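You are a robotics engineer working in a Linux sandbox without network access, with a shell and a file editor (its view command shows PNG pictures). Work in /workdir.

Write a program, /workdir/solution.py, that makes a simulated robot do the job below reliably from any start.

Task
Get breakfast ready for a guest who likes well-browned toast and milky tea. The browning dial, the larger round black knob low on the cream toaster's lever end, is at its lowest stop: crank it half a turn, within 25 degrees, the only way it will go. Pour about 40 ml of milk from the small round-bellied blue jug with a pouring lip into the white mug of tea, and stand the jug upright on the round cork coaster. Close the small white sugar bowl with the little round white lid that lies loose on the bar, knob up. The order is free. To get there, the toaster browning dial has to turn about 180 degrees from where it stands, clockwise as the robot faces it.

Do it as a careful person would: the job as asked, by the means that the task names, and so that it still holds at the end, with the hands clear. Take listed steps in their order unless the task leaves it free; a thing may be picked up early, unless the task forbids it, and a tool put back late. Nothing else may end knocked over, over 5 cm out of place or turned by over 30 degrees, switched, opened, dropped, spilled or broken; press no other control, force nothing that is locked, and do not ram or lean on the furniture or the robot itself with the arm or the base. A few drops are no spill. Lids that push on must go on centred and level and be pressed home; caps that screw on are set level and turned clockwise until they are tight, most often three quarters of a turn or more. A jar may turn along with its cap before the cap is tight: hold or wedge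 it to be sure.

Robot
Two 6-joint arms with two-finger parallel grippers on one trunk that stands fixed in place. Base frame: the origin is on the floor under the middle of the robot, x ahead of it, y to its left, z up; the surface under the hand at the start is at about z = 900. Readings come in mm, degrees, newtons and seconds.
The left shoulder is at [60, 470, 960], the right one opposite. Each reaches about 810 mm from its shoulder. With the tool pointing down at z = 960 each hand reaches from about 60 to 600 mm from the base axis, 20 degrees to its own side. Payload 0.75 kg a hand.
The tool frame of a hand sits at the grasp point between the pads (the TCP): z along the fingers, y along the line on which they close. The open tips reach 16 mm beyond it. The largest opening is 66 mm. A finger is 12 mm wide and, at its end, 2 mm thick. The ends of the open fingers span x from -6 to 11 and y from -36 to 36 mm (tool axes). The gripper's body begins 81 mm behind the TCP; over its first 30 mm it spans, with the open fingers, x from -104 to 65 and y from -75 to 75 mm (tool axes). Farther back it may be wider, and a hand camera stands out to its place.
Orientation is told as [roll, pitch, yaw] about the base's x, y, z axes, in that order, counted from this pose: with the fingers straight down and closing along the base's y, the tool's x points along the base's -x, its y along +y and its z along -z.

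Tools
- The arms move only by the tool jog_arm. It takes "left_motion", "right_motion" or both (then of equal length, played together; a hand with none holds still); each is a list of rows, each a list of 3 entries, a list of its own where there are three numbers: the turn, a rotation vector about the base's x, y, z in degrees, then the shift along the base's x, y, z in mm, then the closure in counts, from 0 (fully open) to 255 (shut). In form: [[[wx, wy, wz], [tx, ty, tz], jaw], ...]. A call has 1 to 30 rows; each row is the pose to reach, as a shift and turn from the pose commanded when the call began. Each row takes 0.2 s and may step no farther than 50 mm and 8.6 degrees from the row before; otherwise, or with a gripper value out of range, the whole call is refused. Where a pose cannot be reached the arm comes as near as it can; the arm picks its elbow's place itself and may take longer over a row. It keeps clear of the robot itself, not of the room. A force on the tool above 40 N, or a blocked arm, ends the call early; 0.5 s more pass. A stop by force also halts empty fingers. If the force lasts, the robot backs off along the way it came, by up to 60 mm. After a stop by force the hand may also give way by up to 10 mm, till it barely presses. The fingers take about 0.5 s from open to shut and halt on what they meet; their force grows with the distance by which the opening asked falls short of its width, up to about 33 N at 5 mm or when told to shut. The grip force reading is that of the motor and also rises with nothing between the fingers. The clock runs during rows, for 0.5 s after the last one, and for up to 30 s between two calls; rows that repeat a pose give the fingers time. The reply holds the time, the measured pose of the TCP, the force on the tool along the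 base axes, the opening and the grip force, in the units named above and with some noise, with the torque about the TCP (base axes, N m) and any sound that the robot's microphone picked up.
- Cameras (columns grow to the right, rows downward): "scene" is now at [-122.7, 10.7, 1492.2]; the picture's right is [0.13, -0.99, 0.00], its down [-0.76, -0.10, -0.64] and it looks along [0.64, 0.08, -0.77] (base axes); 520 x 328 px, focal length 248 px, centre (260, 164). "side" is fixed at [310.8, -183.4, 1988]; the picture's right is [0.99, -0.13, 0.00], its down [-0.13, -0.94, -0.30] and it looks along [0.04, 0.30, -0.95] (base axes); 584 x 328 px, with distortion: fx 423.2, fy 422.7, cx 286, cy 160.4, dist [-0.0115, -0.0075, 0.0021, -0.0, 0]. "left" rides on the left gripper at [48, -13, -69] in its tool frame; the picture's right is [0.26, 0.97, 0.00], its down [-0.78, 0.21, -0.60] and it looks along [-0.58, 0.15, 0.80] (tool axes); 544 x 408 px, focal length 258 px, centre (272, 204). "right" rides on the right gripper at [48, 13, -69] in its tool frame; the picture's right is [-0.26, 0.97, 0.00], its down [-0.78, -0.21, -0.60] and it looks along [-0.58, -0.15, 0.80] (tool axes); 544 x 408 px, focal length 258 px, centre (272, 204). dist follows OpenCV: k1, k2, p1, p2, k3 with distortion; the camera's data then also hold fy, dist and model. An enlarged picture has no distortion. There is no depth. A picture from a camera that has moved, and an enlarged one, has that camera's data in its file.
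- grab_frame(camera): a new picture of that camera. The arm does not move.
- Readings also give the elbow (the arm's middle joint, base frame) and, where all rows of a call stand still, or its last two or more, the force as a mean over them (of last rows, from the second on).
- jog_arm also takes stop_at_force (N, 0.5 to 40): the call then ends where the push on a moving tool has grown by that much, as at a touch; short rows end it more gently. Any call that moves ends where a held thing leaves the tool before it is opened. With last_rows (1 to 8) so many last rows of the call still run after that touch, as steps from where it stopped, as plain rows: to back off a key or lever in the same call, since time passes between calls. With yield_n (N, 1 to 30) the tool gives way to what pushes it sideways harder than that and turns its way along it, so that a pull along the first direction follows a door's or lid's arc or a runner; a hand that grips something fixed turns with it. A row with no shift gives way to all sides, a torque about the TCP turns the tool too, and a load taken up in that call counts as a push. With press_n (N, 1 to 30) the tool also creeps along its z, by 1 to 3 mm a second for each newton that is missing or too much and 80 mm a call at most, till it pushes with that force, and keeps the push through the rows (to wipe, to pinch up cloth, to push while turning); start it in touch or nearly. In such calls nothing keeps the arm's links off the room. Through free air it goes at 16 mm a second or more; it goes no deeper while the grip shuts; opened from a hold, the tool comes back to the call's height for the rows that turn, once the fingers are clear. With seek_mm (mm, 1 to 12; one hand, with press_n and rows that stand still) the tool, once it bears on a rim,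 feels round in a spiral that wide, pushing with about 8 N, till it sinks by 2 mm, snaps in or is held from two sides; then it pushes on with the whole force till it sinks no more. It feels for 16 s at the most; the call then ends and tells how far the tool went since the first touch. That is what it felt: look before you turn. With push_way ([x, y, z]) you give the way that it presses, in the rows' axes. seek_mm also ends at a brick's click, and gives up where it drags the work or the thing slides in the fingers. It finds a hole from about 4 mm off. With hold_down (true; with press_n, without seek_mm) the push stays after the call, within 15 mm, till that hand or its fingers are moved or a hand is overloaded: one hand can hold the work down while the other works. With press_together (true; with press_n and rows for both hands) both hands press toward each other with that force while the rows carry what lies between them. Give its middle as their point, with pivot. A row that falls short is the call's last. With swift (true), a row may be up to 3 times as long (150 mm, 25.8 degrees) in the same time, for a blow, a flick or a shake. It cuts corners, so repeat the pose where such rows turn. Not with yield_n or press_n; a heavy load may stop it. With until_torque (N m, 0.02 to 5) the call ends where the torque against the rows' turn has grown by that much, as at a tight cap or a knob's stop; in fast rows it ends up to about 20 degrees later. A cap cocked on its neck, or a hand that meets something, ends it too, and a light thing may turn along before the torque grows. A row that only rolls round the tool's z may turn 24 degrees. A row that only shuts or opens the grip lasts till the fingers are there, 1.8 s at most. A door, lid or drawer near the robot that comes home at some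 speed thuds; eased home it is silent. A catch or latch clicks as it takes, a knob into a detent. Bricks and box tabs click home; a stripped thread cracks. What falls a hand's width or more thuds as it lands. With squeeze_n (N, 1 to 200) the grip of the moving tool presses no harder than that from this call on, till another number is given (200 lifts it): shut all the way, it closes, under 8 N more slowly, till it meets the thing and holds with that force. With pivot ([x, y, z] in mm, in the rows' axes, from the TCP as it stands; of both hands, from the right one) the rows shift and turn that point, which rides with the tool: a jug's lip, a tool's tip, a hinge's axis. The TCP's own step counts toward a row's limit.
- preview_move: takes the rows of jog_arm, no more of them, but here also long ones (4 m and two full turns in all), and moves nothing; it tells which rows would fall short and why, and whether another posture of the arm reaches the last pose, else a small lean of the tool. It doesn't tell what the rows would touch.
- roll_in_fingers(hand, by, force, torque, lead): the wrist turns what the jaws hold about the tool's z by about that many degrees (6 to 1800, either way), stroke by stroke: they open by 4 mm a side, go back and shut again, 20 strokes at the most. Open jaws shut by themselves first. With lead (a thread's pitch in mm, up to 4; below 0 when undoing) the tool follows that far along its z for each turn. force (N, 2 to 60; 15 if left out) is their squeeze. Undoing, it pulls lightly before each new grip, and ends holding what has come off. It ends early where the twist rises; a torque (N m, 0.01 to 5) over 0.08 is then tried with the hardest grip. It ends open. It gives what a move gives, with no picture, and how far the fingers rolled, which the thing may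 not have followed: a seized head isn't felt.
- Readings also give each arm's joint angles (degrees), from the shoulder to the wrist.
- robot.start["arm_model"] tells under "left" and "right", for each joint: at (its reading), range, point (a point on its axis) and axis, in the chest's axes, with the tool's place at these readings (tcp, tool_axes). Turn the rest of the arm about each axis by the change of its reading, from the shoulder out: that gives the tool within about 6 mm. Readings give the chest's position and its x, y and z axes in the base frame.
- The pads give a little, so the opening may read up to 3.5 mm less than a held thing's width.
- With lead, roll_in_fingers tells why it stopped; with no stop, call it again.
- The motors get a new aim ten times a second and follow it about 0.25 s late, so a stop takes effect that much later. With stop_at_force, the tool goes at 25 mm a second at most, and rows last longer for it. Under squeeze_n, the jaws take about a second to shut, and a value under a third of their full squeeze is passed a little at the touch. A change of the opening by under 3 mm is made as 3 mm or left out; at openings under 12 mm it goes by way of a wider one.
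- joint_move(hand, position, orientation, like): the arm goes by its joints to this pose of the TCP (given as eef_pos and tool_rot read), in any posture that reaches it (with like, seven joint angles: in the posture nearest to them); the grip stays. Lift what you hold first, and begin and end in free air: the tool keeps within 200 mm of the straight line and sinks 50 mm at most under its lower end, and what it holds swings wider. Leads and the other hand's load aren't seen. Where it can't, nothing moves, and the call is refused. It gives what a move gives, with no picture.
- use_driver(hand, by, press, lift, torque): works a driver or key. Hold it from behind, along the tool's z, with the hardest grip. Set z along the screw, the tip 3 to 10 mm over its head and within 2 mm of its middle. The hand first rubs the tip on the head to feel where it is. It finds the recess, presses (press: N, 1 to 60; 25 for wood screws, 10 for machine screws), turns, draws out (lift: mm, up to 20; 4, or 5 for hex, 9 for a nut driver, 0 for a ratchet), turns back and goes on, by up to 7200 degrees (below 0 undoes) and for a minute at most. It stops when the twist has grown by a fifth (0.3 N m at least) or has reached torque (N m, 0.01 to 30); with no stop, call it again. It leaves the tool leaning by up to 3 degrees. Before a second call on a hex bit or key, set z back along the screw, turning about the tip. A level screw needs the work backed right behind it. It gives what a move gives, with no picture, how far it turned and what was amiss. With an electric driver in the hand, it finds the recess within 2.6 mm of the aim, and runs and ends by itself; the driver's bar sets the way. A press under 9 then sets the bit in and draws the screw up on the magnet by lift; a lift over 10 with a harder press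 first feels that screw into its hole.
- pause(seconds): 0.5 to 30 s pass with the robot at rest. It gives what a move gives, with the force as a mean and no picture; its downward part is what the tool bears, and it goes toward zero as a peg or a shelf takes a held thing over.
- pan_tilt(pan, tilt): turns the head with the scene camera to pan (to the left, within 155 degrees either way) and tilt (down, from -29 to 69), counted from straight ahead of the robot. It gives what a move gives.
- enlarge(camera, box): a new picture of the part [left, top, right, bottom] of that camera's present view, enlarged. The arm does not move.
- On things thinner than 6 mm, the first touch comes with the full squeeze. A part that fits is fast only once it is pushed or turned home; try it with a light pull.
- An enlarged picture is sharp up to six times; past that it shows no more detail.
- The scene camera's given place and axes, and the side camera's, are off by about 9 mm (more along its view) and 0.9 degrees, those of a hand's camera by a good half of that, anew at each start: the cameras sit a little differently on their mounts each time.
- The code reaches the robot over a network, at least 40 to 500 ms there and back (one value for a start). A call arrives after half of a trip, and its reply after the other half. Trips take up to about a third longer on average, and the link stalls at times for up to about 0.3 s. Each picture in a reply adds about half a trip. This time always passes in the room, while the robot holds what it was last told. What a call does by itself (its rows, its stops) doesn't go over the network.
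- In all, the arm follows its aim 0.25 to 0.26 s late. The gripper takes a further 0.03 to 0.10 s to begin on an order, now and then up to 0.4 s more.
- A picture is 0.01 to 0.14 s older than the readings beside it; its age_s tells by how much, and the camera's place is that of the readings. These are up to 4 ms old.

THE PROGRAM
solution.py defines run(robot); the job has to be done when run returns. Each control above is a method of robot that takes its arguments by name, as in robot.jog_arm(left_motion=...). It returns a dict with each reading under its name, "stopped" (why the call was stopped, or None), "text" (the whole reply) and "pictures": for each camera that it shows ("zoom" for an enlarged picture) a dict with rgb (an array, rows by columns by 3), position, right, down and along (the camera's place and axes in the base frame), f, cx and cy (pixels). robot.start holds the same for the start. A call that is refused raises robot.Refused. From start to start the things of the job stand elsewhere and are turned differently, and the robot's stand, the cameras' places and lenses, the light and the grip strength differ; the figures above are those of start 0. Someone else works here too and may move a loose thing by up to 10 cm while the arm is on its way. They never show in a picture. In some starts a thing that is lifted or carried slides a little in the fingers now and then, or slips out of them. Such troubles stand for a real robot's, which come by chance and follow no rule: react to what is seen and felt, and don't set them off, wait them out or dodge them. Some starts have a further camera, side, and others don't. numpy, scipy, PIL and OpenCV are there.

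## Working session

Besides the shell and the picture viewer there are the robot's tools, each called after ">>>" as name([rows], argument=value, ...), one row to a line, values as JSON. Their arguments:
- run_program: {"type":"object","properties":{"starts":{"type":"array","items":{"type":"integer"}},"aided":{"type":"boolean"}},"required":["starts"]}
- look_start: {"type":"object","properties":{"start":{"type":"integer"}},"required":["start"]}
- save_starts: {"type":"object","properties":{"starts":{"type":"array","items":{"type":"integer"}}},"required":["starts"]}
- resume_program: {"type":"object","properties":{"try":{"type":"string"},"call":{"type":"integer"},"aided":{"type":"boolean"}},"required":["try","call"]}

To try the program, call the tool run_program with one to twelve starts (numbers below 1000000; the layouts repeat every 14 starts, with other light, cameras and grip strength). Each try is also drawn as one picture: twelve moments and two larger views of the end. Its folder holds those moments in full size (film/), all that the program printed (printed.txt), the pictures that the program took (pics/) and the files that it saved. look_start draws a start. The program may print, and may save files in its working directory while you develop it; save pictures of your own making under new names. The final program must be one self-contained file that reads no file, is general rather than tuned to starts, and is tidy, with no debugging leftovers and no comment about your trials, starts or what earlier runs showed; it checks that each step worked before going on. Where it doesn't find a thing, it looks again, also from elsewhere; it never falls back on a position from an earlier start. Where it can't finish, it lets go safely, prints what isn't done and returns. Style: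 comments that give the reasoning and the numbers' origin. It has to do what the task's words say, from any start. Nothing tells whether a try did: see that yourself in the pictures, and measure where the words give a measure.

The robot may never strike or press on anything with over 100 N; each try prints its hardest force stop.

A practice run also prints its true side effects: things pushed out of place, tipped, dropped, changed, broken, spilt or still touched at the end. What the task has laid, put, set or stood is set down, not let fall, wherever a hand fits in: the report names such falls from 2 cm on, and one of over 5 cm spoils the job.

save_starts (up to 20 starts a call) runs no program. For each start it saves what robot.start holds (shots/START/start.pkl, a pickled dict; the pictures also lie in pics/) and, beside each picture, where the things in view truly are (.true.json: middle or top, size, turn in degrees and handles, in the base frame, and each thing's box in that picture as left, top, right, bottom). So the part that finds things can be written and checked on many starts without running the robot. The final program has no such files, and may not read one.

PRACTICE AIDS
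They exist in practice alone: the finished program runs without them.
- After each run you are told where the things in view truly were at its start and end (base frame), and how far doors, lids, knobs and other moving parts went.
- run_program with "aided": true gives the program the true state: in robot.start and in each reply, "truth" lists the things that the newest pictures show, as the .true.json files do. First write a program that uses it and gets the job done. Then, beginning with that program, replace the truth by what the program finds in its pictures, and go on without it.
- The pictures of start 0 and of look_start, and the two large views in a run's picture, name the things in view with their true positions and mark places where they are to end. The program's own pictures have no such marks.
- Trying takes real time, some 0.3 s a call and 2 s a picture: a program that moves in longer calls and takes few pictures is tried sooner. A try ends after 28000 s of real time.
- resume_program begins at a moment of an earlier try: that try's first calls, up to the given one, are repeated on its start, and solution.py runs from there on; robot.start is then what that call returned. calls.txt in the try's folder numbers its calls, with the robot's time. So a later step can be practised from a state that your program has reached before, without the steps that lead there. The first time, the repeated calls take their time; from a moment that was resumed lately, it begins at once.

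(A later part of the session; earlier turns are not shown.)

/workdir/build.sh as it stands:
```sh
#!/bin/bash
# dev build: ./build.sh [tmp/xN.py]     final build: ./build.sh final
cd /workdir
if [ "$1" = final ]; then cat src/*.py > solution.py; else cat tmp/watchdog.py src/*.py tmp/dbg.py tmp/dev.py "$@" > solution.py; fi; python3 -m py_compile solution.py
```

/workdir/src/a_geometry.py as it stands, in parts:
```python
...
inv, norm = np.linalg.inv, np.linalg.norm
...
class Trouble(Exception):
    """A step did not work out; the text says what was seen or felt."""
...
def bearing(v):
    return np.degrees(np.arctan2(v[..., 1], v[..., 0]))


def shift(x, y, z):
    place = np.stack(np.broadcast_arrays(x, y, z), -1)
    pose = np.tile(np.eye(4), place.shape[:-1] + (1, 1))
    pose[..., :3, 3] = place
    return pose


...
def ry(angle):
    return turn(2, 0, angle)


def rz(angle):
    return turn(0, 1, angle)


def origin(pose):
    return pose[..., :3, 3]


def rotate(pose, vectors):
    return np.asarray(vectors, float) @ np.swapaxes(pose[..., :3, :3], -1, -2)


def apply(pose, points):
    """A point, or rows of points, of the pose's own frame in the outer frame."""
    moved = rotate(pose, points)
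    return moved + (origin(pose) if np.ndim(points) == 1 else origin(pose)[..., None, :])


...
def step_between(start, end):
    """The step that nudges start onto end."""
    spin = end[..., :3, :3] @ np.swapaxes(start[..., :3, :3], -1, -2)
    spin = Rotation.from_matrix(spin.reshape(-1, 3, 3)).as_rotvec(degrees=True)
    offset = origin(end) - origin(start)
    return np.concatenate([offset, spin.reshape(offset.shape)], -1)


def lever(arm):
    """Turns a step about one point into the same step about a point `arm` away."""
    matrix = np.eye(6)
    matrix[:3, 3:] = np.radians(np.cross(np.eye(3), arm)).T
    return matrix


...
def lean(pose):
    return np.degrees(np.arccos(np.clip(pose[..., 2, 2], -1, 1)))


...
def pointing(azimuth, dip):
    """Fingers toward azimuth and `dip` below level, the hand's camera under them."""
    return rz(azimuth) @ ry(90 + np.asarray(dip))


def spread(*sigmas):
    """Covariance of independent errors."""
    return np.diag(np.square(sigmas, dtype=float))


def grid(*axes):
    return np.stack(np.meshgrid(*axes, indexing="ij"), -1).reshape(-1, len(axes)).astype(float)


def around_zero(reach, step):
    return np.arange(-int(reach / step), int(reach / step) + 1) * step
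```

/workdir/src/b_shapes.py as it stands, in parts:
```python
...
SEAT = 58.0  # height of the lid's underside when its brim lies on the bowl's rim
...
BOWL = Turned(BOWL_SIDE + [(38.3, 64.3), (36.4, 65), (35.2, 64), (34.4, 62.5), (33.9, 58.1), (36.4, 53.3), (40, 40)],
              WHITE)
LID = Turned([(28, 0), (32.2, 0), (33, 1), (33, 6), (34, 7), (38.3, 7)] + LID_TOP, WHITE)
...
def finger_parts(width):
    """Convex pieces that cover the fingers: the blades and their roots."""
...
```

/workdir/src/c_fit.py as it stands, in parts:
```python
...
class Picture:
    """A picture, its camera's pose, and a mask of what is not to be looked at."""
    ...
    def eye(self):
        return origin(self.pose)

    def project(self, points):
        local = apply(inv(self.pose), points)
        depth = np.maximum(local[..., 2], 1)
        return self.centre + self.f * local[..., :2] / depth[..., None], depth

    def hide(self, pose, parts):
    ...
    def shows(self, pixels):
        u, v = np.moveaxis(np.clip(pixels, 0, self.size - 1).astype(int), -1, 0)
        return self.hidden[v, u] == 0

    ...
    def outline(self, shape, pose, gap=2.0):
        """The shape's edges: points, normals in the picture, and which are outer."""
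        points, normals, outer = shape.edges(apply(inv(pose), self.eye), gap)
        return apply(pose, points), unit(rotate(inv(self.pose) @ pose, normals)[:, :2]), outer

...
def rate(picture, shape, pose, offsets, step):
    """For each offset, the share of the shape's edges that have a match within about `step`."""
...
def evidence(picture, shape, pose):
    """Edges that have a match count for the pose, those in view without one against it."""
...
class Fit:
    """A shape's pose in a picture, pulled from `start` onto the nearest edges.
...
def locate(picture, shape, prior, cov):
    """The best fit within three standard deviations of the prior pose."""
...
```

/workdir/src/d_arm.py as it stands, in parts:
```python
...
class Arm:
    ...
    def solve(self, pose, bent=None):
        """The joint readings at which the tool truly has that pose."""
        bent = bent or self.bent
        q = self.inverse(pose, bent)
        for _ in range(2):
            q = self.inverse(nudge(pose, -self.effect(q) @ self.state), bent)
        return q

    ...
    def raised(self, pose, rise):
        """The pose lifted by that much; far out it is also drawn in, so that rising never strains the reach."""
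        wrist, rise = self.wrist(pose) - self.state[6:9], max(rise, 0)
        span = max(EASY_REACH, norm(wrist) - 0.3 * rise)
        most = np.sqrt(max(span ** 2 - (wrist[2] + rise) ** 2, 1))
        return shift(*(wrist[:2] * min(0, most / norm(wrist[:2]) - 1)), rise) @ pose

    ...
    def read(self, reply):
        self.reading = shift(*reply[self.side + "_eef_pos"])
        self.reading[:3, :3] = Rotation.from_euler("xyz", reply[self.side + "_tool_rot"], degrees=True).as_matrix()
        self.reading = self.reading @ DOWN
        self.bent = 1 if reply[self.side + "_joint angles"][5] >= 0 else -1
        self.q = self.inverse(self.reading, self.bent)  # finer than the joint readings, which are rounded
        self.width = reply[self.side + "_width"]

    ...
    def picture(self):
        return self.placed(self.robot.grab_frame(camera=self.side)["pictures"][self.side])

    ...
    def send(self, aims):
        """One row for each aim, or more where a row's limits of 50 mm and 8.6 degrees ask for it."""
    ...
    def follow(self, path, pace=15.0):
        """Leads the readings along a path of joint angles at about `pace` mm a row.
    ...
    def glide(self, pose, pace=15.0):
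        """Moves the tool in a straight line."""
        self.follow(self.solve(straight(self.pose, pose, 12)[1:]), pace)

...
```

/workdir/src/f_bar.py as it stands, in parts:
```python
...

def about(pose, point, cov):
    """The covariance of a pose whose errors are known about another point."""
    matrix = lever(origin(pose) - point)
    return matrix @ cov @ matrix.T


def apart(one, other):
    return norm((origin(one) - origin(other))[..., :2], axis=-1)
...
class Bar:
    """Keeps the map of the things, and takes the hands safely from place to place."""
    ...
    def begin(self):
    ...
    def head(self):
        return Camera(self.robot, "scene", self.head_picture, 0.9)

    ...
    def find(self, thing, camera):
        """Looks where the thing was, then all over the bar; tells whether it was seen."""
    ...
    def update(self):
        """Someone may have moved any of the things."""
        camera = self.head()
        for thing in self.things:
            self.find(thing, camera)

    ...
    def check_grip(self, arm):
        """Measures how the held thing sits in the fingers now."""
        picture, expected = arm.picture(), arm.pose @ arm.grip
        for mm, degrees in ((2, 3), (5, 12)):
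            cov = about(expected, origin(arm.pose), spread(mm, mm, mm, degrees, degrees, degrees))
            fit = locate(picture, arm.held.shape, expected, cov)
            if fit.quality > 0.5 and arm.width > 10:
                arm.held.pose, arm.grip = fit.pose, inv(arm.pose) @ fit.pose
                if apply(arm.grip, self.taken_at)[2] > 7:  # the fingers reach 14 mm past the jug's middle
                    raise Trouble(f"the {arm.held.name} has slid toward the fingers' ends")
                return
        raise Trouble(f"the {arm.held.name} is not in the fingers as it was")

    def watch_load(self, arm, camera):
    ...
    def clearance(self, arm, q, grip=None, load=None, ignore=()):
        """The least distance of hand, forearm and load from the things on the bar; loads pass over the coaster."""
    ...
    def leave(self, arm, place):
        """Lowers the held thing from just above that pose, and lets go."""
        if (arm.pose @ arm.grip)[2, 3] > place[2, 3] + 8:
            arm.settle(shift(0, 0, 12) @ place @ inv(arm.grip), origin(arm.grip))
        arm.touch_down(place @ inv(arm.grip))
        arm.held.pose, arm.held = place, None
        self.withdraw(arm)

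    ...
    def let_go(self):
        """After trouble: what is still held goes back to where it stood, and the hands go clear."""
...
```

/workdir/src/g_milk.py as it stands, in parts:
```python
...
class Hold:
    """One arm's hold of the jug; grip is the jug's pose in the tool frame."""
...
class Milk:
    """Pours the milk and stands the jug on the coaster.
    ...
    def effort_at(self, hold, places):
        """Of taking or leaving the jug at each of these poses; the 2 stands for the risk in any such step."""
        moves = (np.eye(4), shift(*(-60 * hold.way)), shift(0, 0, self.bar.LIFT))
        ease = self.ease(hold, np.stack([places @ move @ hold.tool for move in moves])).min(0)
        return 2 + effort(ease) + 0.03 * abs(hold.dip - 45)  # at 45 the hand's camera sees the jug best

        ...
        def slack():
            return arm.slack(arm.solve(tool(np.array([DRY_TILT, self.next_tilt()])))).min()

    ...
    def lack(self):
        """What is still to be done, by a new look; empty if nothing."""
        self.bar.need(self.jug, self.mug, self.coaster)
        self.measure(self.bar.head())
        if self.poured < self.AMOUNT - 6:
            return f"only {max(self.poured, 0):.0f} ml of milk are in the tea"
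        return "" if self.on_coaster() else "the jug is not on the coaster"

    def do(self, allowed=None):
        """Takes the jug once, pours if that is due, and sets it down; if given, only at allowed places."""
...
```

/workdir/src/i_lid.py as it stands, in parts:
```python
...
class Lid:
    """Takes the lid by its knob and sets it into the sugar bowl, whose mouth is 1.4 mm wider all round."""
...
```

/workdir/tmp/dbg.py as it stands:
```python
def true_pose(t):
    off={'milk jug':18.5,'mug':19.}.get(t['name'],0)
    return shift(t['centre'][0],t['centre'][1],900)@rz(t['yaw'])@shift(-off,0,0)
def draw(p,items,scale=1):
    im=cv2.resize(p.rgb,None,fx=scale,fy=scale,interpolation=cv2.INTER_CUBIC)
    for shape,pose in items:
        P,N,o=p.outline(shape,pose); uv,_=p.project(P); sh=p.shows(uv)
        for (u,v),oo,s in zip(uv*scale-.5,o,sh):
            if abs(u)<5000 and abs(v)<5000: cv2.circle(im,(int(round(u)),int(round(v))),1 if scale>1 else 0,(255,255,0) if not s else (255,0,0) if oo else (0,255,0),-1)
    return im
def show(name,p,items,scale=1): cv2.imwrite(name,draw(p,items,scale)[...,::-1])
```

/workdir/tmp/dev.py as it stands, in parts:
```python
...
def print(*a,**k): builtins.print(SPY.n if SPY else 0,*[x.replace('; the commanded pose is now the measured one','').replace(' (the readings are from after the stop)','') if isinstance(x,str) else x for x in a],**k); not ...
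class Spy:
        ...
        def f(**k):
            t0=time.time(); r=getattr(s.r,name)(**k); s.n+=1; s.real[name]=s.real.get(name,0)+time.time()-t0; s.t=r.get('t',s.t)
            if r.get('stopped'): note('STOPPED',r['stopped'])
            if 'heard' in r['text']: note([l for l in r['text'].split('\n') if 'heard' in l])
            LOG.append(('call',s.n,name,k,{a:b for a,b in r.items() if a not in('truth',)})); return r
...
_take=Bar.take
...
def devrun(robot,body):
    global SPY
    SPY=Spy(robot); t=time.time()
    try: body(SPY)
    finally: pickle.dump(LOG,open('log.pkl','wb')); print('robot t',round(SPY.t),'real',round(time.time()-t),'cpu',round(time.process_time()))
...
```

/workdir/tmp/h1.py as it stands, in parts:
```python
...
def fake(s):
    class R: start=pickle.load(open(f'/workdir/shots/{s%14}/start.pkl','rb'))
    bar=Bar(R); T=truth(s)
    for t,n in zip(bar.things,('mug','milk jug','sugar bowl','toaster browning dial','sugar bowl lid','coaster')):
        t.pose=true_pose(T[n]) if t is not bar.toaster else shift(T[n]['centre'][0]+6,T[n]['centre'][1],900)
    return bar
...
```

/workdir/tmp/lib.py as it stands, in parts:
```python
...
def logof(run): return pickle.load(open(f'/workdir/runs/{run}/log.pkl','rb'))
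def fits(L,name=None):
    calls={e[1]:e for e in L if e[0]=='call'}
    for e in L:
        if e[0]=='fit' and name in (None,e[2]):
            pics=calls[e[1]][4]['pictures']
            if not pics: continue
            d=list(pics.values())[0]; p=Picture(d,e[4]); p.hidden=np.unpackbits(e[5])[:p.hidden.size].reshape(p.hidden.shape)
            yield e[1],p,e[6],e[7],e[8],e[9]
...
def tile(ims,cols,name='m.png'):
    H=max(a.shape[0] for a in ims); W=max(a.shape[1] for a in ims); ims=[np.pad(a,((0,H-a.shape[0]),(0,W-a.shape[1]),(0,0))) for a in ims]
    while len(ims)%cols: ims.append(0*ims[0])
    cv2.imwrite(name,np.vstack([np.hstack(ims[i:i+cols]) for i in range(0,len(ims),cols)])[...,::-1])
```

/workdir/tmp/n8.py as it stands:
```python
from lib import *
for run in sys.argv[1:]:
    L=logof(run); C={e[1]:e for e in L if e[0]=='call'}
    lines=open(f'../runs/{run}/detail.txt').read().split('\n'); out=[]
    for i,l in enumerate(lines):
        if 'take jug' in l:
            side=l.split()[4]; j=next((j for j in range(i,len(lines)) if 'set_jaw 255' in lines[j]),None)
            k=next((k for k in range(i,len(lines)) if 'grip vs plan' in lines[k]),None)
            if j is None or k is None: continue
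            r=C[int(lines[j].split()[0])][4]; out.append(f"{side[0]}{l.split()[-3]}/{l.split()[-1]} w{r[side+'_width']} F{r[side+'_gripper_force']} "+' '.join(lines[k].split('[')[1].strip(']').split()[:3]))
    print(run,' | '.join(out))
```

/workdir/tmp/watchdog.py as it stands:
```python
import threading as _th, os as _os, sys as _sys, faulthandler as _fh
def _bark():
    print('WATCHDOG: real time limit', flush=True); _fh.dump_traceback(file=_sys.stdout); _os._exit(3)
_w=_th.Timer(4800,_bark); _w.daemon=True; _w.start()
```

```bash
cd /workdir && awk '$1>=250 && $1<=300' runs/018_start39/detail.txt | cut -c1-220; echo ...; awk '$1>=422 && $1<=470' runs/018_start39/detail.txt | cut -c1-220; cat tmp/n6.py
```

```text
250   fit plain head identify q0.77 s1.00 z0.6 [ 5.1 -0.6 -4.2  0.2 -0.4 -0. ]
251   fit plain head identify q0.80 s1.00 z1.3 [12.7  3.3 -5.5  0.5  0.3  0. ]
252   fit BOWL head identify q0.84 s1.00 z1.0 [ 6.  -2.5 -8.1  0.3  0.6 -0. ]
252   fit CLOSED_BOWL head identify q0.62 s1.00 z1.6 [ 14.9  -6.7 -20.9  -0.1  -0.1  -0. ]
253   fit PANEL head identify q1.00 s0.99 z1.7 [ 17.6   4.8 -15.5   0.6   0.6   0. ]
254   fit LID head identify q0.86 s1.00 z1.2 [  9.8  -6.6 -10.7   0.4   0.4  -0. ]
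255   fit COASTER head identify q0.70 s0.73 z0.8 [ 9.1  3.6 -5.5  0.1  0.  -0. ]
255 update ('mug', True, array([604.7, -94.1, 900. ])) ('jug', True, array([433. , 237.3, 906. ])) ('sugar bowl', True, array([ 332.7, -188.6,  900. ])) ('toaster', True, array([569.4, 186.4, 900. ])) ('lid', True, array
257   fit MUG head confirm q0.66 s1.00 z0.6 [ 5.  -0.7 -4.2  0.2 -0.4 -0. ]
257   tea 79.25
257 measure True 68.0 ml 40.6 tilt 77.7
257 plan right [60, 20, 50]
257 >> take lid right [ 436.7 -374. ] dip 60 aside -160
260 travel right [-0.2  0.7 -1.9  0.1 -0.   0.2] clear 103.0
261   fit LID hand sight q0.69 s0.88 z2.3 [  5.7 -13.   -0.2  -0.8  -0.5  -0.4]
264 settle [ 1.5 -0.2 -1.7] [ 0.1 -0.5  0.1]
265   fit LID hand sight q0.75 s0.88 z0.3 [-0.1  0.2 -0.1 -0.1 -0.2  0. ]
266 settle [ 0.1  0.8 -0.6] [ 0.3  0.2 -0.1]
267   fit LID hand sight q0.97 s0.88 z0.5 [ 0.1 -0.2  0.5 -0.2  0.1  0. ]
267 settle [-0.2  0.8 -0.6] [ 0.3  0.2 -0.2]
268 set_jaw 255 18.4
269   fit LID hand check_grip q0.95 s0.59 z0.6 [ 0.3  1.2 -0.1  0.  -0.1 -0. ]
271   fit LID hand check_grip q0.95 s0.59 z0.1 [ 0.   0.  -0.  -0.1  0.1 -0. ]
271 grip vs plan [ 2.  -0.3 -0.8  0.4  0.5 -0.6]
272 travel right [-1.9 -0.8 -1.  -0.   0.4 -0.1] clear 32.0
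273 travel right [-0.8  0.1  0.3 -0.3 -0.1  0.2] clear 21.0
274   fit LID hand check_grip q0.97 s0.57 z0.1 [-0.   0.  -0.  -0.  -0.2  0. ]
275   fit BOWL hand sight q1.00 s0.10 z1.1 [-3.7 -2.5 -1.8 -0.3  0.1  0.3]
275 >> Trouble with the lid: the sugar bowl is not where it was.
276   fit LID hand check_grip q0.98 s0.58 z0.0 [ 0.  0. -0.  0. -0.  0.]
277 travel right [-0.7 -0.5 -0.8  0.3 -0.  -0.1] clear 32.0
278 travel right [ 1.6 -1.1 -1.3 -0.1 -0.   0.1] clear 41.0
279 travel right [-0.8  0.  -1.2 -0.3  0.1 -0.2] clear 41.0
283 settle [ 1.1  0.6 -1.2] [ 0.5 -0.4 -0.3]
285 touch_down [ 1.   1.3 -0.5  0.1 -0.6  0.2]
286 set_jaw 100 40.5
288 set_jaw 0 65.9
291 travel right [-0.6 -0.8  0.5 -0.1  0.1 -0.2] clear 298.0
293   fit plain head identify q0.78 s1.00 z0.6 [ 5.1 -0.6 -4.3  0.2 -0.4 -0. ]
294   fit plain head identify q0.82 s1.00 z0.8 [ 5.4  2.4 -5.8  0.5  0.3  0. ]
295   fit BOWL head identify q0.83 s1.00 z1.0 [ 6.1 -2.6 -8.3  0.3  0.6 -0. ]
295   fit CLOSED_BOWL head identify q0.62 s1.00 z1.6 [ 14.6  -6.6 -20.5  -0.1   0.1  -0. ]
296   fit PANEL head identify q1.00 s0.99 z1.7 [ 17.9   4.9 -15.9   0.6   0.6   0. ]
297   fit LID head identify q0.85 s1.00 z1.4 [  8.5  -0.1 -10.5   0.5   0.4  -0. ]
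298   fit COASTER head identify q0.72 s0.73 z0.5 [ 5.3  2.3 -5.7  0.1  0.  -0. ]
298 update ('mug', True, array([604.7, -94.1, 900. ])) ('jug', True, array([433. , 237.3, 906. ])) ('sugar bowl', True, array([ 332.7, -188.6,  900. ])) ('toaster', True, array([569.4, 186.4, 900. ])) ('lid', True, array
298 plan right [60, 20, 50]
298 >> take lid right [ 436.6 -370.8] dip 60 aside -160
...
422   fit COASTER head identify q0.72 s0.73 z0.5 [ 5.1  2.2 -5.7  0.1  0.  -0. ]
422 update ('mug', True, array([604.7, -94.1, 900. ])) ('jug', True, array([433. , 237.3, 906. ])) ('sugar bowl', True, array([ 332.7, -188.6,  900. ])) ('toaster', True, array([569.4, 186.4, 900. ])) ('lid', True, array
422 plan right [60, 20, 50]
422 >> take lid right [ 439.8 -367.5] dip 60 aside -160
425 travel right [-0.2  0.6 -2.3 -0.1  0.2  0.1] clear 103.0
426   fit LID hand sight q0.72 s0.87 z0.9 [ 1.2 -4.  -0.8 -0.1 -0.2 -0.2]
429 settle [ 0.8 -0.2 -1.8] [-0.2 -0.4  0.1]
430   fit LID hand sight q0.78 s0.90 z0.2 [ 0.1 -0.2  0.4 -0.1 -0.1  0. ]
431 settle [ 0.1  0.7 -0.4] [-0. -0.  0.]
432   fit LID hand sight q0.99 s0.88 z0.4 [ 0.3 -0.3  0.4 -0.2  0.1  0. ]
436 settle [ 0.9 -0.4 -0.6] [-0.4 -0.1 -0.1]
437 set_jaw 255 18.4
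438   fit LID hand check_grip q0.98 s0.61 z0.3 [ 0.6 -0.2 -0.  -0.1  0.  -0. ]
440   fit LID hand check_grip q0.98 s0.61 z0.1 [ 0.1 -0.  -0.   0.   0.1 -0. ]
440 grip vs plan [ 0.5  0.2 -0.6 -0.2  0.2  0.1]
441 travel right [-1.4 -1.1 -1.   0.1  0.3 -0.1] clear 30.0
442 travel right [-0.9  1.1 -0.6  0.1  0.1  0.1] clear 20.0
443   fit LID hand check_grip q0.96 s0.61 z0.0 [ 0.   0.  -0.   0.1 -0.1  0. ]
444   fit BOWL hand sight q0.54 s0.30 z3.2 [14.6  2.1 -0.1  0.  -0.3 -0.9]
446   fit LID hand check_grip q0.97 s0.61 z0.0 [ 0.   0.   0.   0.1 -0.   0. ]
448   fit BOWL head confirm q0.78 s0.77 z1.5 [ 0.4 -3.6 -8.9  0.4  0.5 -0. ]
449   fit BOWL hand sight q0.00 s0.00 z0.0 [0. 0. 0. 0. 0. 0.]
451 settle [-0.8 -0.4 -0.4] [-0.2 -0.1  0.5]
453 touch_down [ 1.4  1.9  5.1  1.2 -0.9 -0.5]
454 set_jaw 100 40.5
456 set_jaw 0 65.9
459 travel right [-0.6 -0.3 -0.8 -0.1  0.2 -0.6] clear 297.0
461   fit plain head identify q0.78 s1.00 z0.6 [ 5.1 -0.7 -4.3  0.2 -0.4 -0. ]
462   fit plain head identify q0.81 s1.00 z0.8 [ 5.5  2.4 -5.9  0.4  0.4  0. ]
463   fit BOWL head identify q0.60 s1.00 z0.9 [ 5.  -1.8 -6.5  0.2  0.6  0. ]
463   fit CLOSED_BOWL head identify q0.56 s1.00 z1.2 [ 10.8  -4.6 -14.8  -0.1  -0.2  -0. ]
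464   fit PANEL head identify q1.00 s0.99 z1.7 [ 17.8   4.9 -15.8   0.6   0.6  -0. ]
468   fit LID head identify q0.00 s0.00 z0.0 [0. 0. 0. 0. 0. 0.]
469   fit LID head identify q0.37 s0.42 z3.2 [10.9  2.9 15.4 -0.1 -0.1 -0. ]
470   fit LID head identify q0.14 s1.00 z0.2 [ 0.4 -1.5  0.2  0.   0.   0. ]
from lib import *
run,name=sys.argv[1:3]; want=list(map(int,sys.argv[3:])); S=globals()[name]; ims=[]
for n,p,prior,cov,pose,q in fits(logof(run),name):
    if n in want:
        im=p.rgb.copy(); im[p.hidden>0]=im[p.hidden>0]*0.75
        pts=p.outline(S,pose,2.5)[0]
        for u,v in p.project(pts)[0]: cv2.circle(im,(int(u),int(v)),1,(255,0,0),-1)
        cv2.putText(im,f'{n} q{q:.2f}',(5,18),0,.6,(255,255,0),2); ims.append(im)
tile(ims,3)
```

```bash
cd /workdir/tmp && python3 n6.py 018_start39 BOWL 275 316 361 444 449 463 && cp m.png m1.png
```

```text
(no output)
```

View /workdir/tmp/m1.png

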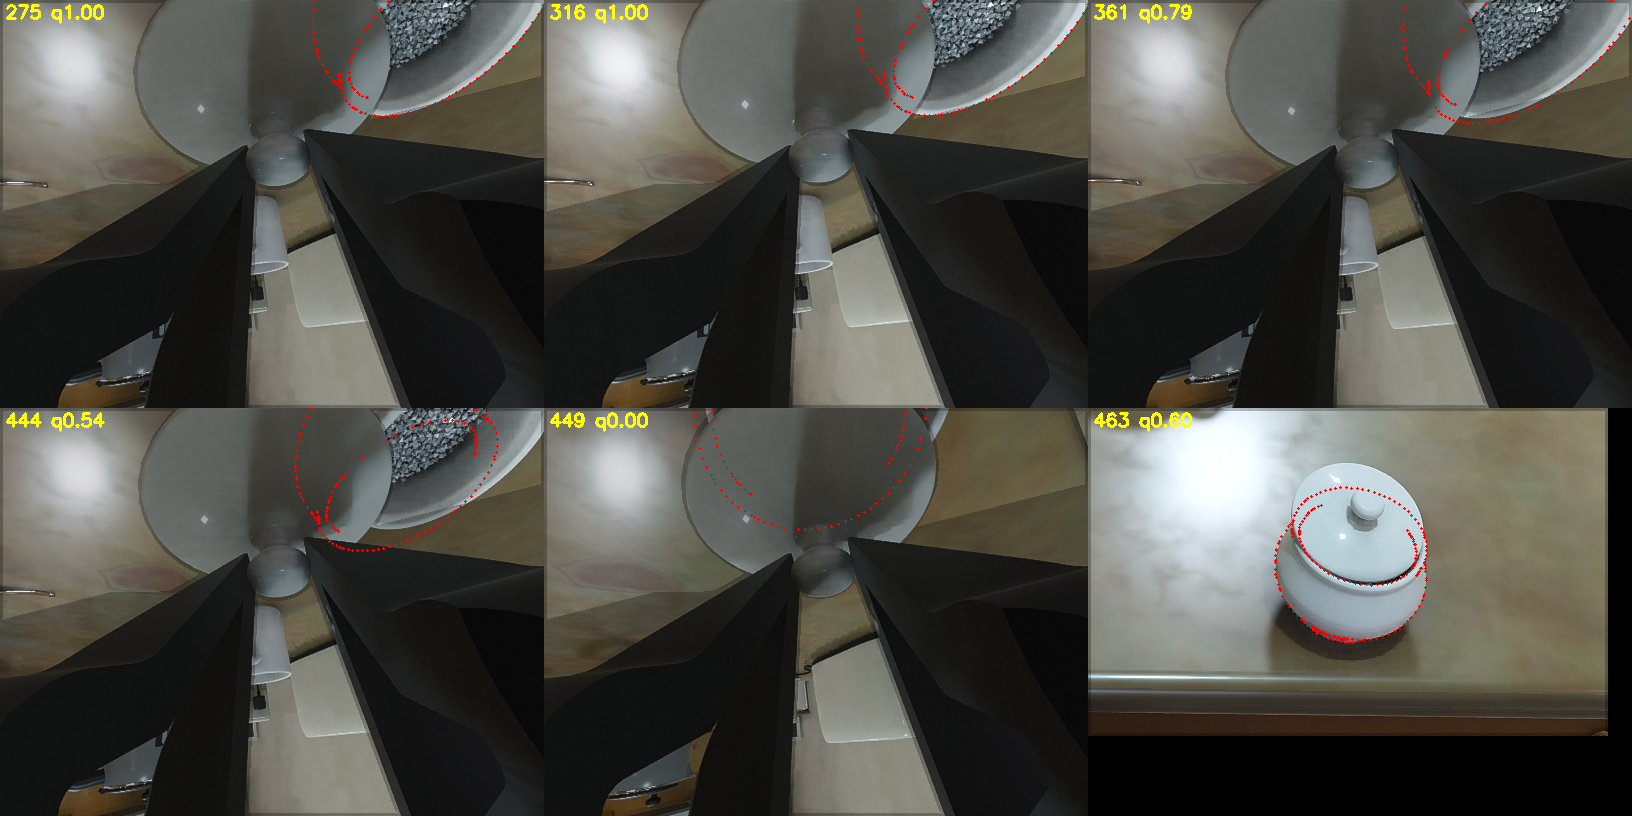

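```bash
cd /workdir && cp -r src old/src_018 && cat tmp/h1.py | head -40; cat > tmp/p1.py <<'E'
from h1 import *
bar=fake(0)
# share of the bowl that the hand's camera shows from beside it, with the lid held
L=logof('018_start39'); C={e[1]:e for e in L if e[0]=='call'}
d=C[275][4]['pictures']['right']
arm=bar.arms[1]; lid=Lid(bar)
for dip in (50,60,70,80):
    grip=inv(lid.tool(0,dip))
    p=Picture(d,arm.mount); p.hide(np.eye(4),finger_parts(18.4)); p.hide(grip,LID.parts)
    print('dip',dip)
    for h in (25,45):
      for back in (0,30,60,90,120):
        row=[]
        for aside in (-100,-85,-70,-50,0,50,70,85,100):
            tool=shift(-back,aside,SEAT+h)@inv(grip)
            pose=inv(tool)
            row.append(p.shows(p.project(p.outline(BOWL,pose)[0])[0]).mean())
        print(' h',h,'back',back,np.array(row))
E
cd tmp && python3 p1.py
```

```text
from lib import *
def fake(s):
    class R: start=pickle.load(open(f'/workdir/shots/{s%14}/start.pkl','rb'))
    bar=Bar(R); T=truth(s)
    for t,n in zip(bar.things,('mug','milk jug','sugar bowl','toaster browning dial','sugar bowl lid','coaster')):
        t.pose=true_pose(T[n]) if t is not bar.toaster else shift(T[n]['centre'][0]+6,T[n]['centre'][1],900)
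    return bar
if __name__=='__main__':
  phi=np.arange(-50,61,10)
  print(phi)
  for s in (0,1,2,3,5,7):
    bar=fake(s); arm=bar.arms[0]
    for d in (25,30):
      tools=bar.toaster.pose@shift(0,0,38)@rx(phi)@shift(-2.5,0,1)@pointing(0,d)@shift(1.1,0,-16)
      for bent in (1,-1):
        q=arm.solve(tools,bent)
        print(s,d,bent,'slack',arm.slack(q).round().astype(int),'q4',q[:,3].round().astype(int),'q6',q[:,5].round().astype(int)[[0,5,-1]])
      c,r=arm.spheres(q); print('   floor',(c[:,:,2]-r-900).min(1).round())
dip 50
 h 25 back 0 [0.3  0.36 0.15 0.11 0.22 0.41 0.24 0.25 0.4 ]
 h 25 back 30 [0.41 0.25 0.24 0.34 0.07 0.42 0.54 0.7  0.62]
 h 25 back 60 [0.65 0.54 0.49 0.45 0.17 0.46 0.52 0.59 0.66]
 h 25 back 90 [0.86 0.81 0.58 0.5  0.   0.21 0.33 0.42 0.52]
 h 25 back 120 [0.66 0.6  0.48 0.31 0.02 0.16 0.24 0.29 0.35]
 h 45 back 0 [0.18 0.22 0.2  0.11 0.18 0.25 0.19 0.26 0.46]
 h 45 back 30 [0.37 0.26 0.17 0.16 0.23 0.38 0.44 0.44 0.49]
 h 45 back 60 [0.46 0.38 0.36 0.34 0.07 0.42 0.57 0.59 0.63]
 h 45 back 90 [0.66 0.5  0.47 0.5  0.   0.   0.39 0.48 0.54]
 h 45 back 120 [0.82 0.64 0.55 0.46 0.   0.02 0.21 0.32 0.37]
dip 60
 h 25 back 0 [0.37 0.38 0.17 0.12 0.28 0.45 0.4  0.34 0.51]
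 h 25 back 30 [0.47 0.4  0.42 0.43 0.06 0.49 0.58 0.68 0.87]
 h 25 back 60 [0.68 0.69 0.56 0.45 0.   0.26 0.38 0.45 0.57]
 h 25 back 90 [0.6  0.51 0.46 0.3  0.02 0.2  0.29 0.33 0.4 ]
 h 25 back 120 [0.3  0.21 0.17 0.09 0.1  0.13 0.17 0.11 0.18]
 h 45 back 0 [0.38 0.41 0.19 0.12 0.16 0.35 0.49 0.35 0.46]
 h 45 back 30 [0.49 0.3  0.27 0.28 0.07 0.45 0.56 0.61 0.7 ]
 h 45 back 60 [0.68 0.51 0.51 0.47 0.   0.29 0.43 0.51 0.6 ]
 h 45 back 90 [0.79 0.6  0.49 0.35 0.   0.07 0.26 0.34 0.45]
 h 45 back 120 [0.53 0.49 0.43 0.28 0.01 0.09 0.22 0.29 0.33]
dip 70
 h 25 back 0 [0.44 0.42 0.23 0.19 0.33 0.49 0.58 0.67 0.63]
 h 25 back 30 [0.49 0.61 0.42 0.4  0.   0.43 0.46 0.49 0.74]
 h 25 back 60 [0.66 0.55 0.45 0.36 0.07 0.28 0.31 0.35 0.44]
 h 25 back 90 [0.56 0.3  0.24 0.12 0.09 0.17 0.19 0.15 0.22]
 h 25 back 120 [0.29 0.17 0.13 0.06 0.3  0.31 0.29 0.16 0.14]
 h 45 back 0 [0.46 0.39 0.2  0.19 0.21 0.46 0.52 0.6  0.72]
 h 45 back 30 [0.6  0.49 0.45 0.42 0.1  0.47 0.53 0.59 0.71]
 h 45 back 60 [0.8  0.62 0.48 0.42 0.   0.21 0.37 0.4  0.42]
 h 45 back 90 [0.59 0.5  0.37 0.27 0.05 0.16 0.26 0.29 0.34]
 h 45 back 120 [0.22 0.19 0.16 0.06 0.12 0.15 0.24 0.09 0.1 ]
dip 80
 h 25 back 0 [0.5  0.44 0.33 0.26 0.31 0.51 0.57 0.73 0.86]
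 h 25 back 30 [0.5  0.6  0.49 0.42 0.   0.36 0.41 0.45 0.53]
 h 25 back 60 [0.53 0.46 0.37 0.25 0.09 0.32 0.26 0.35 0.35]
 h 25 back 90 [0.36 0.24 0.12 0.06 0.19 0.29 0.25 0.07 0.15]
 h 25 back 120 [0.03 0.02 0.01 0.   0.36 0.34 0.32 0.2  0.  ]
 h 45 back 0 [0.51 0.43 0.31 0.29 0.31 0.51 0.57 0.67 0.85]
 h 45 back 30 [0.73 0.58 0.51 0.47 0.   0.39 0.46 0.48 0.54]
 h 45 back 60 [0.55 0.52 0.39 0.3  0.03 0.24 0.31 0.37 0.4 ]
 h 45 back 90 [0.42 0.21 0.14 0.11 0.13 0.17 0.26 0.12 0.15]
 h 45 back 120 [0.22 0.16 0.11 0.02 0.29 0.31 0.27 0.17 0.11]
```

```bash
cd /workdir/tmp && cat > p2.py <<'E'
from h1 import *
bar=fake(0); arm=bar.arms[1]
L=logof('018_start39')
ims=[]
for n,p,prior,cov,pose,q in fits(L,'BOWL'):
    if n in (275,444):
        tool=p.pose@inv(arm.mount); az=bearing(tool[:3,2])
        print(n,az,lean(tool),rotate(rz(-az),origin(tool)-origin(prior)),rotate(rz(-az),origin(tool)-origin(pose)))
        for P in (prior,pose):
            pts=p.outline(BOWL,P)[0]; px=p.project(pts)[0]; print(len(px),p.shows(px).mean())
        im=p.rgb.copy(); im[p.hidden>0]=im[p.hidden>0]*0.4+np.array([0,0,90])
        for u,v in p.project(p.outline(BOWL,prior)[0])[0]: cv2.circle(im,(int(u),int(v)),1,(255,0,0),-1)
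        ims.append(im)
d=[e for e in L if e[0]=='call' and e[1]==275][0][4]['pictures']['right']
lid=Lid(bar); grip=inv(lid.tool(0,60)); p=Picture(d,arm.mount); p.hide(np.eye(4),finger_parts(18.4)); p.hide(grip,LID.parts)
pose=inv(shift(-28,-70,SEAT+25)@inv(grip))
im=p.rgb.copy(); im[p.hidden>0]=im[p.hidden>0]*0.4+np.array([0,0,90])
for u,v in p.project(p.outline(BOWL,pose)[0])[0]: cv2.circle(im,(int(u),int(v)),1,(255,0,0),-1)
ims.append(im)
tile(ims,3)
E
python3 p2.py
```

```text
275 50.77474367298797 149.49477137542746 [-19.4  -74.38 120.16] [-15.07 -75.66 121.99]
181 0.08839779005524862
180 0.1
444 49.991638555830605 149.7729018974029 [-19.1  -73.74 119.06] [-30.08 -63.86 119.2 ]
183 0.09836065573770492
182 0.2857142857142857
```

View /workdir/tmp/m.png

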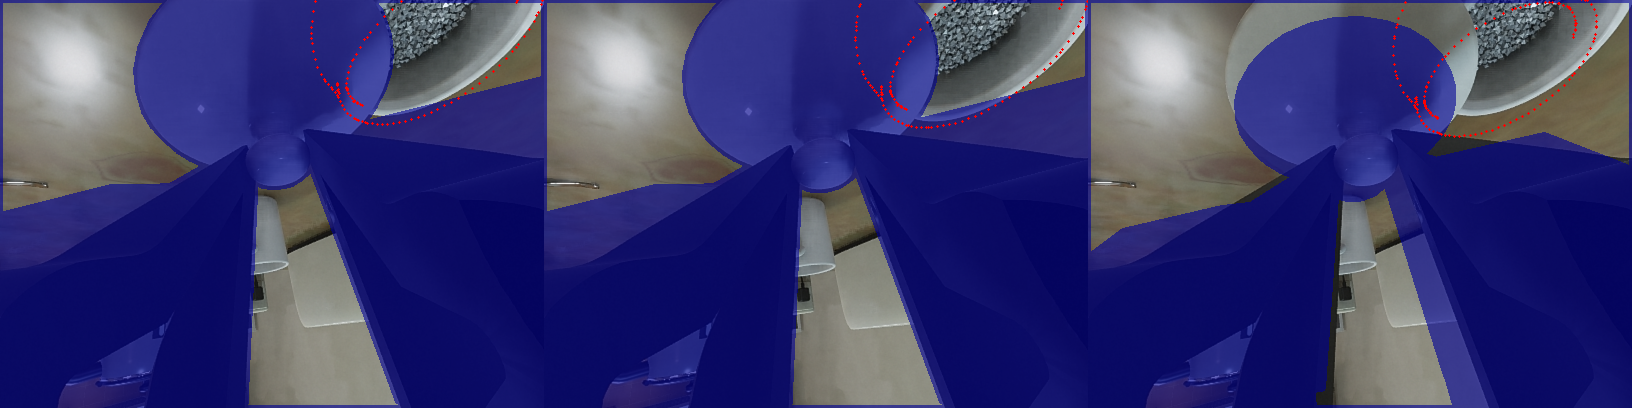

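```bash
cd /workdir && cat runs/018_start29/printed.txt | cut -c1-200; cd tmp; python3 n8.py 018_start29 018_start21 018_start31 018_start5 018_start44 018_start48 018_start15 2>&1 | cut -c1-220 | head -40; python3 n7.py 018_start29 | cut -c1-1200
```

```text
103 take jug left [468.6 140.9] dip 45 aside -25
149 take jug right [482.4 -40.7] dip 45 aside 47
163 pour [  2.2 290.   20. ]
181 poured 0.0 tilt 48.0
181 pour [  2.7 270.   20. ]
232 Trouble with the milk: the jug is not in the fingers as it was.
254 take jug right [411.6 -99.8] dip 45 aside 47
268 pour [  2.2 300.   10. ]
288 Trouble with the milk: the jug is not in the fingers as it was.
308 take jug right [ 387.7 -104.9] dip 45 aside 47
322 pour [  2.2 290.   20. ]
351 poured 0.0 tilt 64.4
351 pour [  2.7 270.   20. ]
386 Trouble with the milk: the right arm was stopped: stopped in row 8 (right hand): the force on the tool passed its limit at 40 N.
405 take jug left [ 384.8 -106.1] dip 45 aside -25
452 take lid right [ 563.6 -352.8] dip 70 aside -170
500 Done: dial turned 180 degrees, 40 ml poured, jug and lid in place.
500 robot t 679 real 1147 cpu 65
018_start29 l45/-25 w58.9 F20.0 2. 0.4 -1.9 | r45/47 w60.8 F19.9 -0. -1. -1.5 | r45/47 w61.1 F20.0 1.4 0.9 -1.3 | r45/47 w60.6 F20.2 -1.9 -0.6 -0.7 | l45/-25 w58.6 F20.3 1.3 0.4 -2.9
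018_start21 l45/47 w58.3 F22.7 1.1 -0.2 -2.9 | l45/47 w59.7 F23.0 -0.5 0.1 2.2 | l45/47 w59.4 F22.7 -0.9 0.5 0.4 | l45/47 w59.4 F23.3 -0.9 0.5 0.4 | l45/-47 w59.7 F22.9 1. 0.4 1.3
018_start31 l45/140 w58.1 F23.1 -0.1 -0. -2.3 | r45/-47 w58.8 F23.3 -0.5 -0.2 -0.1 | l45/-140 w58.8 F23.1 0.4 -0.9 -0.5
018_start5 l45/-47 w59.2 F24.1 -0.4 0.1 -0.1
018_start44 r25/-22 w58.5 F32.9 1. 2.1 -1.5 | r25/-22 w58.5 F32.7 0.3 -1.2 -1.3 | r25/-22 w58.1 F33.4 0.8 0.5 -3.5
018_start48 l45/-47 w58.2 F28.0 -0.2 0.8 -2.3
018_start15 l45/-140 w58.5 F33.2 0.5 0.1 -0.4 | r45/-47 w59.1 F33.5 -0.6 0.4 -1.3 | l45/-140 w58.2 F33.8 1.4 -1.2 -2.9
018_start29

  take 103 q0.92
  take 149 q0.86 | 169: q0.34/0.31>0.87 [-1  1  1] r[ -2 -19  -2] | 178: q0.32/0.32>0.87 [-2  1  1] r[ -1 -35  -1] | 181: q0.27/0.33>0.64 [-6 -2  6] r[  0 -18  -1] | 183: q0.84/0.69>0.93 [-2  1  1] r[ -3 -16  -3] | 188: q0.63/0.89>0.89 [-2  1  1] r[ -3 -24  -2] | 197: q0.85/0.86>0.86 [-2  1  1] r[ -2 -27  -1] | 204: q0.89/0.90>0.90 [-3  1  1] r[ -2 -30  -1] | 229: q0.46/0.41>0.87 [-5  1  0] r[ -1 -53  -1] | 232: q0.47/0.45>0.88 [-4  1  1] r[ -1 -37  -1] | 233: q0.47/0.90>0.90 [-4  1  1] r[ -2 -37  -1]
  take 254 q0.84 | 276: q0.30/0.38>0.85 [-1  1  1] r[ -3 -18  -3] | 285: q0.26/0.23>0.75 [-7 -2  3] r[ -3 -44  -3] | 288: q0.26/0.37>0.48 [-9  0 11] r[ -3 -26  -3] | 289: q0.27/0.54>0.94 [-4  1  2] r[ -2 -21  -4]
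  take 308 q0.93 | 330: q0.83/0.80>0.80 [0 1 0] r[ 0 -7 -1] | 339: q0.35/0.37>0.90 [-1  1  0] r[  1 -23   1] | 349: q0.85/0.85>0.85 [-1  1  0] r[  1 -28   1] | 351: q0.30/0.27>0.92 [-1  1  0] r[  1 -14   0] | 358: q0.87/0.88>0.88 [-2  1  0] r[  1 -22   1] | 367: q0.88/0.89>0.89 [-2  1  0] r[  1 -29   2] | 373: q0.86/0.86>0.86 [-3  1  0] r[  1 -34   2]
  take 405 q0.95
```

```bash
cd /workdir && python3 - <<'E'
import re
def sub(f,a,b):
    s=open(f).read(); assert s.count(a)==1,(f,a,s.count(a)); open(f,'w').write(s.replace(a,b))
sub('src/f_bar.py','''        picture, expected = arm.picture(), arm.pose @ arm.grip
        for mm, degrees in ((2, 3), (5, 12)):
            cov = about(expected, origin(arm.pose), spread(mm, mm, mm, degrees, degrees, degrees))
            fit = locate(picture, arm.held.shape, expected, cov)
            if fit.quality > 0.5 and arm.width > 10:
                arm.held.pose, arm.grip = fit.pose, inv(arm.pose) @ fit.pose
                if apply(arm.grip, self.taken_at)[2] > 7:  # the fingers reach 14 mm past the jug's middle
                    raise Trouble(f"the {arm.held.name} has slid toward the fingers' ends")
                return
        raise Trouble(f"the {arm.held.name} is not in the fingers as it was")
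''','''        fit = in_fingers(arm.picture(), arm.held.shape, arm.pose, arm.grip)
        if fit.quality < 0.55 or arm.width < 10:
            raise Trouble(f"the {arm.held.name} is not in the fingers as it was")
        arm.held.pose, arm.grip = fit.pose, inv(arm.pose) @ fit.pose
        if apply(arm.grip, self.taken_at)[2] > 7:  # the fingers reach 14 mm past the jug's middle
            raise Trouble(f"the {arm.held.name} has slid toward the fingers' ends")
''')
sub('src/f_bar.py','''def about(pose, point, cov):
    """The covariance of a pose whose errors are known about another point."""
    matrix = lever(origin(pose) - point)
    return matrix @ cov @ matrix.T


''','')
s=open('src/c_fit.py').read()
s=s.rstrip('\n')+'''


def in_fingers(picture, shape, tool, grip):
    """The fit of a held thing that last had the pose `grip` in the tool frame.

    From this near, the right fit has a quality of 0.8 or more. Under that, the
    thing may have slid between the pads, or swung about the line that joins them.
    """
    def doubt(pose, mm, degrees):
        matrix = lever(origin(pose) - origin(tool))
        return matrix @ spread(mm, mm, mm, degrees, degrees, degrees) @ matrix.T

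    best = locate(picture, shape, tool @ grip, doubt(tool @ grip, 2, 3))
    slides = rotate(tool, grid(around_zero(12, 1.5), around_zero(1.5, 1.5), around_zero(15, 1.5)))
    for _ in range(2):
        if best.quality < 0.8:
            fits = [best]
            for start in tool @ ry(around_zero(30, 6)) @ inv(tool) @ best.pose:
                start = shift(*slides[rate(picture, shape, start, slides, 1.5).argmax()]) @ start
                fits.append(Fit(picture, shape, start, start, doubt(start, 4, 8), (4, 3, 3, 2, 2, 1.5, 1, 1)))
            best = max(fits, key=lambda fit: evidence(picture, shape, fit.pose))
    return best


'''
open('src/c_fit.py','w').write(s)
E
cat > tmp/p3.py <<'E'
from h1 import *
bar=fake(0)
Q={'JUG':[],'LID':[]}
for run in sys.argv[1:]:
    L=logof(run); C={e[1]:e for e in L if e[0]=='call'}
    lines=open(f'../runs/{run}/detail.txt').read().split('\n')
    print(run,end='')
    for name,word in (('JUG','jug'),('LID','lid')):
      S=globals()[name]; at=[0,0,89 if name=='JUG' else 30]
      ns={int(l.split()[0]) for l in lines if name+' hand check_grip' in l}; takes=[int(l.split()[0]) for l in lines if 'take '+word in l]
      done=set(); cur=None
      for n,p,prior,cov,pose,q in fits(L,name):
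        if n in ns and n not in done:
            done.add(n); arm=bar.arms['right' in C[n][4]['pictures']]; tool=p.pose@inv(arm.mount); t=max(x for x in takes if x<n)
            if t!=cur: cur=t; g0=g=inv(tool)@pose
            t0=time.time(); f=in_fingers(p,S,tool,g); last=g; g=inv(tool)@f.pose; Q[name].append(f.quality)
            if f.quality<.75 or norm(step_between(last,g)[3:])>4 or norm(apply(g,at)-apply(last,at))>3:
                print(f' | {word}{n}: {q:.2f}>{f.quality:.2f} {(apply(g,at)-apply(g0,at)).round(0).astype(int)} r{step_between(g0,g)[3:].round().astype(int)} {time.time()-t0:.1f}s',end='')
    print()
for k,v in Q.items(): print(k,len(v),np.percentile(v,[0,2,5,10,25,50]))
E
cd tmp; time python3 p3.py 018_start{15,21,22,26,29,31,39,44,48,5} | cut -c1-1500
```

```text
018_start15 | jug244: 0.83>0.96 [ 1  0 -2] r[ 3 -2  2] 1.0s | jug290: 0.67>0.95 [ 7  0 -9] r[-1 -4 -1] 0.9s
018_start21 | jug97: 0.42>0.88 [13 -1 11] r[ 1 -3 -6] 1.0s | jug141: 0.95>0.88 [ 2  1 -2] r[-2 -3 -4] 0.2s | jug155: 0.66>0.88 [ 3  1 -2] r[ -2 -14  -5] 1.0s | jug228: 0.35>0.87 [13  0 15] r[-1 -1 -5] 1.0s | jug263: 0.62>0.91 [ 4  1 -3] r[-3 -6 -6] 1.0s | jug287: 0.69>0.92 [10  0 -8] r[ -4 -15  -7] 1.0s
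018_start22 | jug150: 0.75>0.86 [ 7 -1 -6] r[-3 -9 -4] 1.0s | jug165: 0.60>0.81 [ 10  -1 -10] r[ -4 -16  -7] 0.1s | jug170: 0.51>0.94 [ 13   0 -17] r[ -5 -20  -8] 1.0s | lid310: 0.74>0.72 [0 0 0] r[ 0 -1  1] 0.8s
018_start26
018_start29 | jug169: 0.34>0.87 [-1  1  1] r[ -2 -19  -2] 1.0s | jug178: 0.32>0.88 [-2  1  1] r[ -1 -35  -1] 1.0s | jug181: 0.27>0.91 [-2  1  1] r[ -3 -16  -3] 2.0s | jug188: 0.63>0.89 [-2  1  1] r[ -3 -23  -2] 0.2s | jug229: 0.46>0.88 [-5  0  0] r[ -1 -53  -1] 1.0s | jug232: 0.47>0.89 [-4  1  1] r[ -2 -37  -1] 1.1s | jug276: 0.30>0.85 [-1  1  1] r[ -3 -18  -3] 1.1s | jug285: 0.26>0.84 [-5  0  2] r[ -1 -46  -2] 1.1s | jug288: 0.26>0.82 [-3 -1  2] r[ -3 -23  -1] 1.0s | jug330: 0.83>0.80 [0 1 0] r[ 0 -7 -1] 0.2s | jug339: 0.35>0.92 [-1  1  0] r[  1 -23   1] 1.0s | jug349: 0.85>0.87 [-1  1  0] r[  1 -28   1] 0.1s | jug351: 0.30>0.93 [-1  1  0] r[  1 -14   0] 1.0s | jug358: 0.87>0.88 [-2  1  0] r[  1 -22   1] 0.2s | jug367: 0.88>0.89 [-2  1  0] r[  1 -29   2] 0.2s | jug373: 0.86>0.85 [-3  1  0] r[  1 -34   2] 0.2s | lid476: 0.69>0.69 [0 1 0] r[2 0 2] 0.8s
018_start31
018_start39
018_start44
018_start48
018_start5 | jug145: 0.95>0.84 [ 4  0 -3] r[ 3 -9  4] 0.2s | jug155: 0.83>0.87 [ 7  0 -5] r[  2 -13   1] 1.1s | lid223: 0.90>0.89 [3 0 4] r[0 0 0] 0.1s
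JUG 235 [0.8  0.82 0.84 0.86 0.88 0.91]
LID 59 [0.69 0.73 0.8  0.83 0.92 0.95]
real	1m2.967s
user	1m2.529s
sys	0m0.473s
```

```bash
cd /workdir && cat > tmp/x30.py <<'E'
def body(robot):
    bar=Bar(robot); milk=Milk(bar); bar.begin(); jug=bar.jug
    milk.lack(); milk.do(); bar.update()
    for h,dip,aside in ((89,45,47),(86,45,47),(83,45,47),(89,45,25),(86,45,25),(86,35,30),(86,55,48)):
        if not jug.seen: print('jug lost'); break
        H=[Hold(arm,dip,a,inv(shift(0,0,h)@pointing(180+a,dip)@shift(-3,0,-2))) for arm in bar.arms[1:] for a in (aside,-aside)]
        e=[milk.effort_at(k,jug.pose[None])[0] for k in H]
        if min(e)>60: print('no hold',h,dip,aside); continue
        hold=H[np.argmin(e)]; arm=hold.arm; out=[]
        def state():
            s=step_between(hold.grip,arm.grip); return f'| {(apply(arm.grip,[0,0,h])-apply(hold.grip,[0,0,h])).round()} r{s[3:].round()} w{arm.width}'
        try:
            _take(bar,arm,jug,lambda: jug.pose@hold.tool, rotate(jug.pose,hold.way),(48,65)); out.append(state())
            up=arm.raised(arm.pose,70); arm.glide(up); J=up@arm.grip; g=arm.grip
            path=J@shift(0,0,89)@ry(-np.linspace(0,46,9)[1:])@shift(0,0,-89)@inv(g)
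            q=arm.solve(path); out.append('slack %.0f clear %.0f'%(arm.slack(q).min(),bar.clearance(arm,q,g,jug).min()))
            if arm.slack(q).min()>0 and bar.clearance(arm,q,g,jug).min()>8:
                arm.follow(q,10); arm.send([arm.aim]*10); bar.check_grip(arm); out.append(state())
                arm.glide(J@inv(arm.grip),10); bar.check_grip(arm); out.append(state())
            arm.glide(shift(0,0,25)@bar.taken_from@inv(arm.grip)); bar.check_grip(arm); bar.leave(arm,bar.taken_from)
        except Trouble as t:
            out+=['| trouble',str(t)[-90:]]; bar.let_go()
        bar.find(jug,bar.head())
        print(arm.side[0],h,hold.dip,hold.aside,*out)
def run(robot): devrun(robot,body)
E
./build.sh tmp/x30.py
```

```text
(no output)
```

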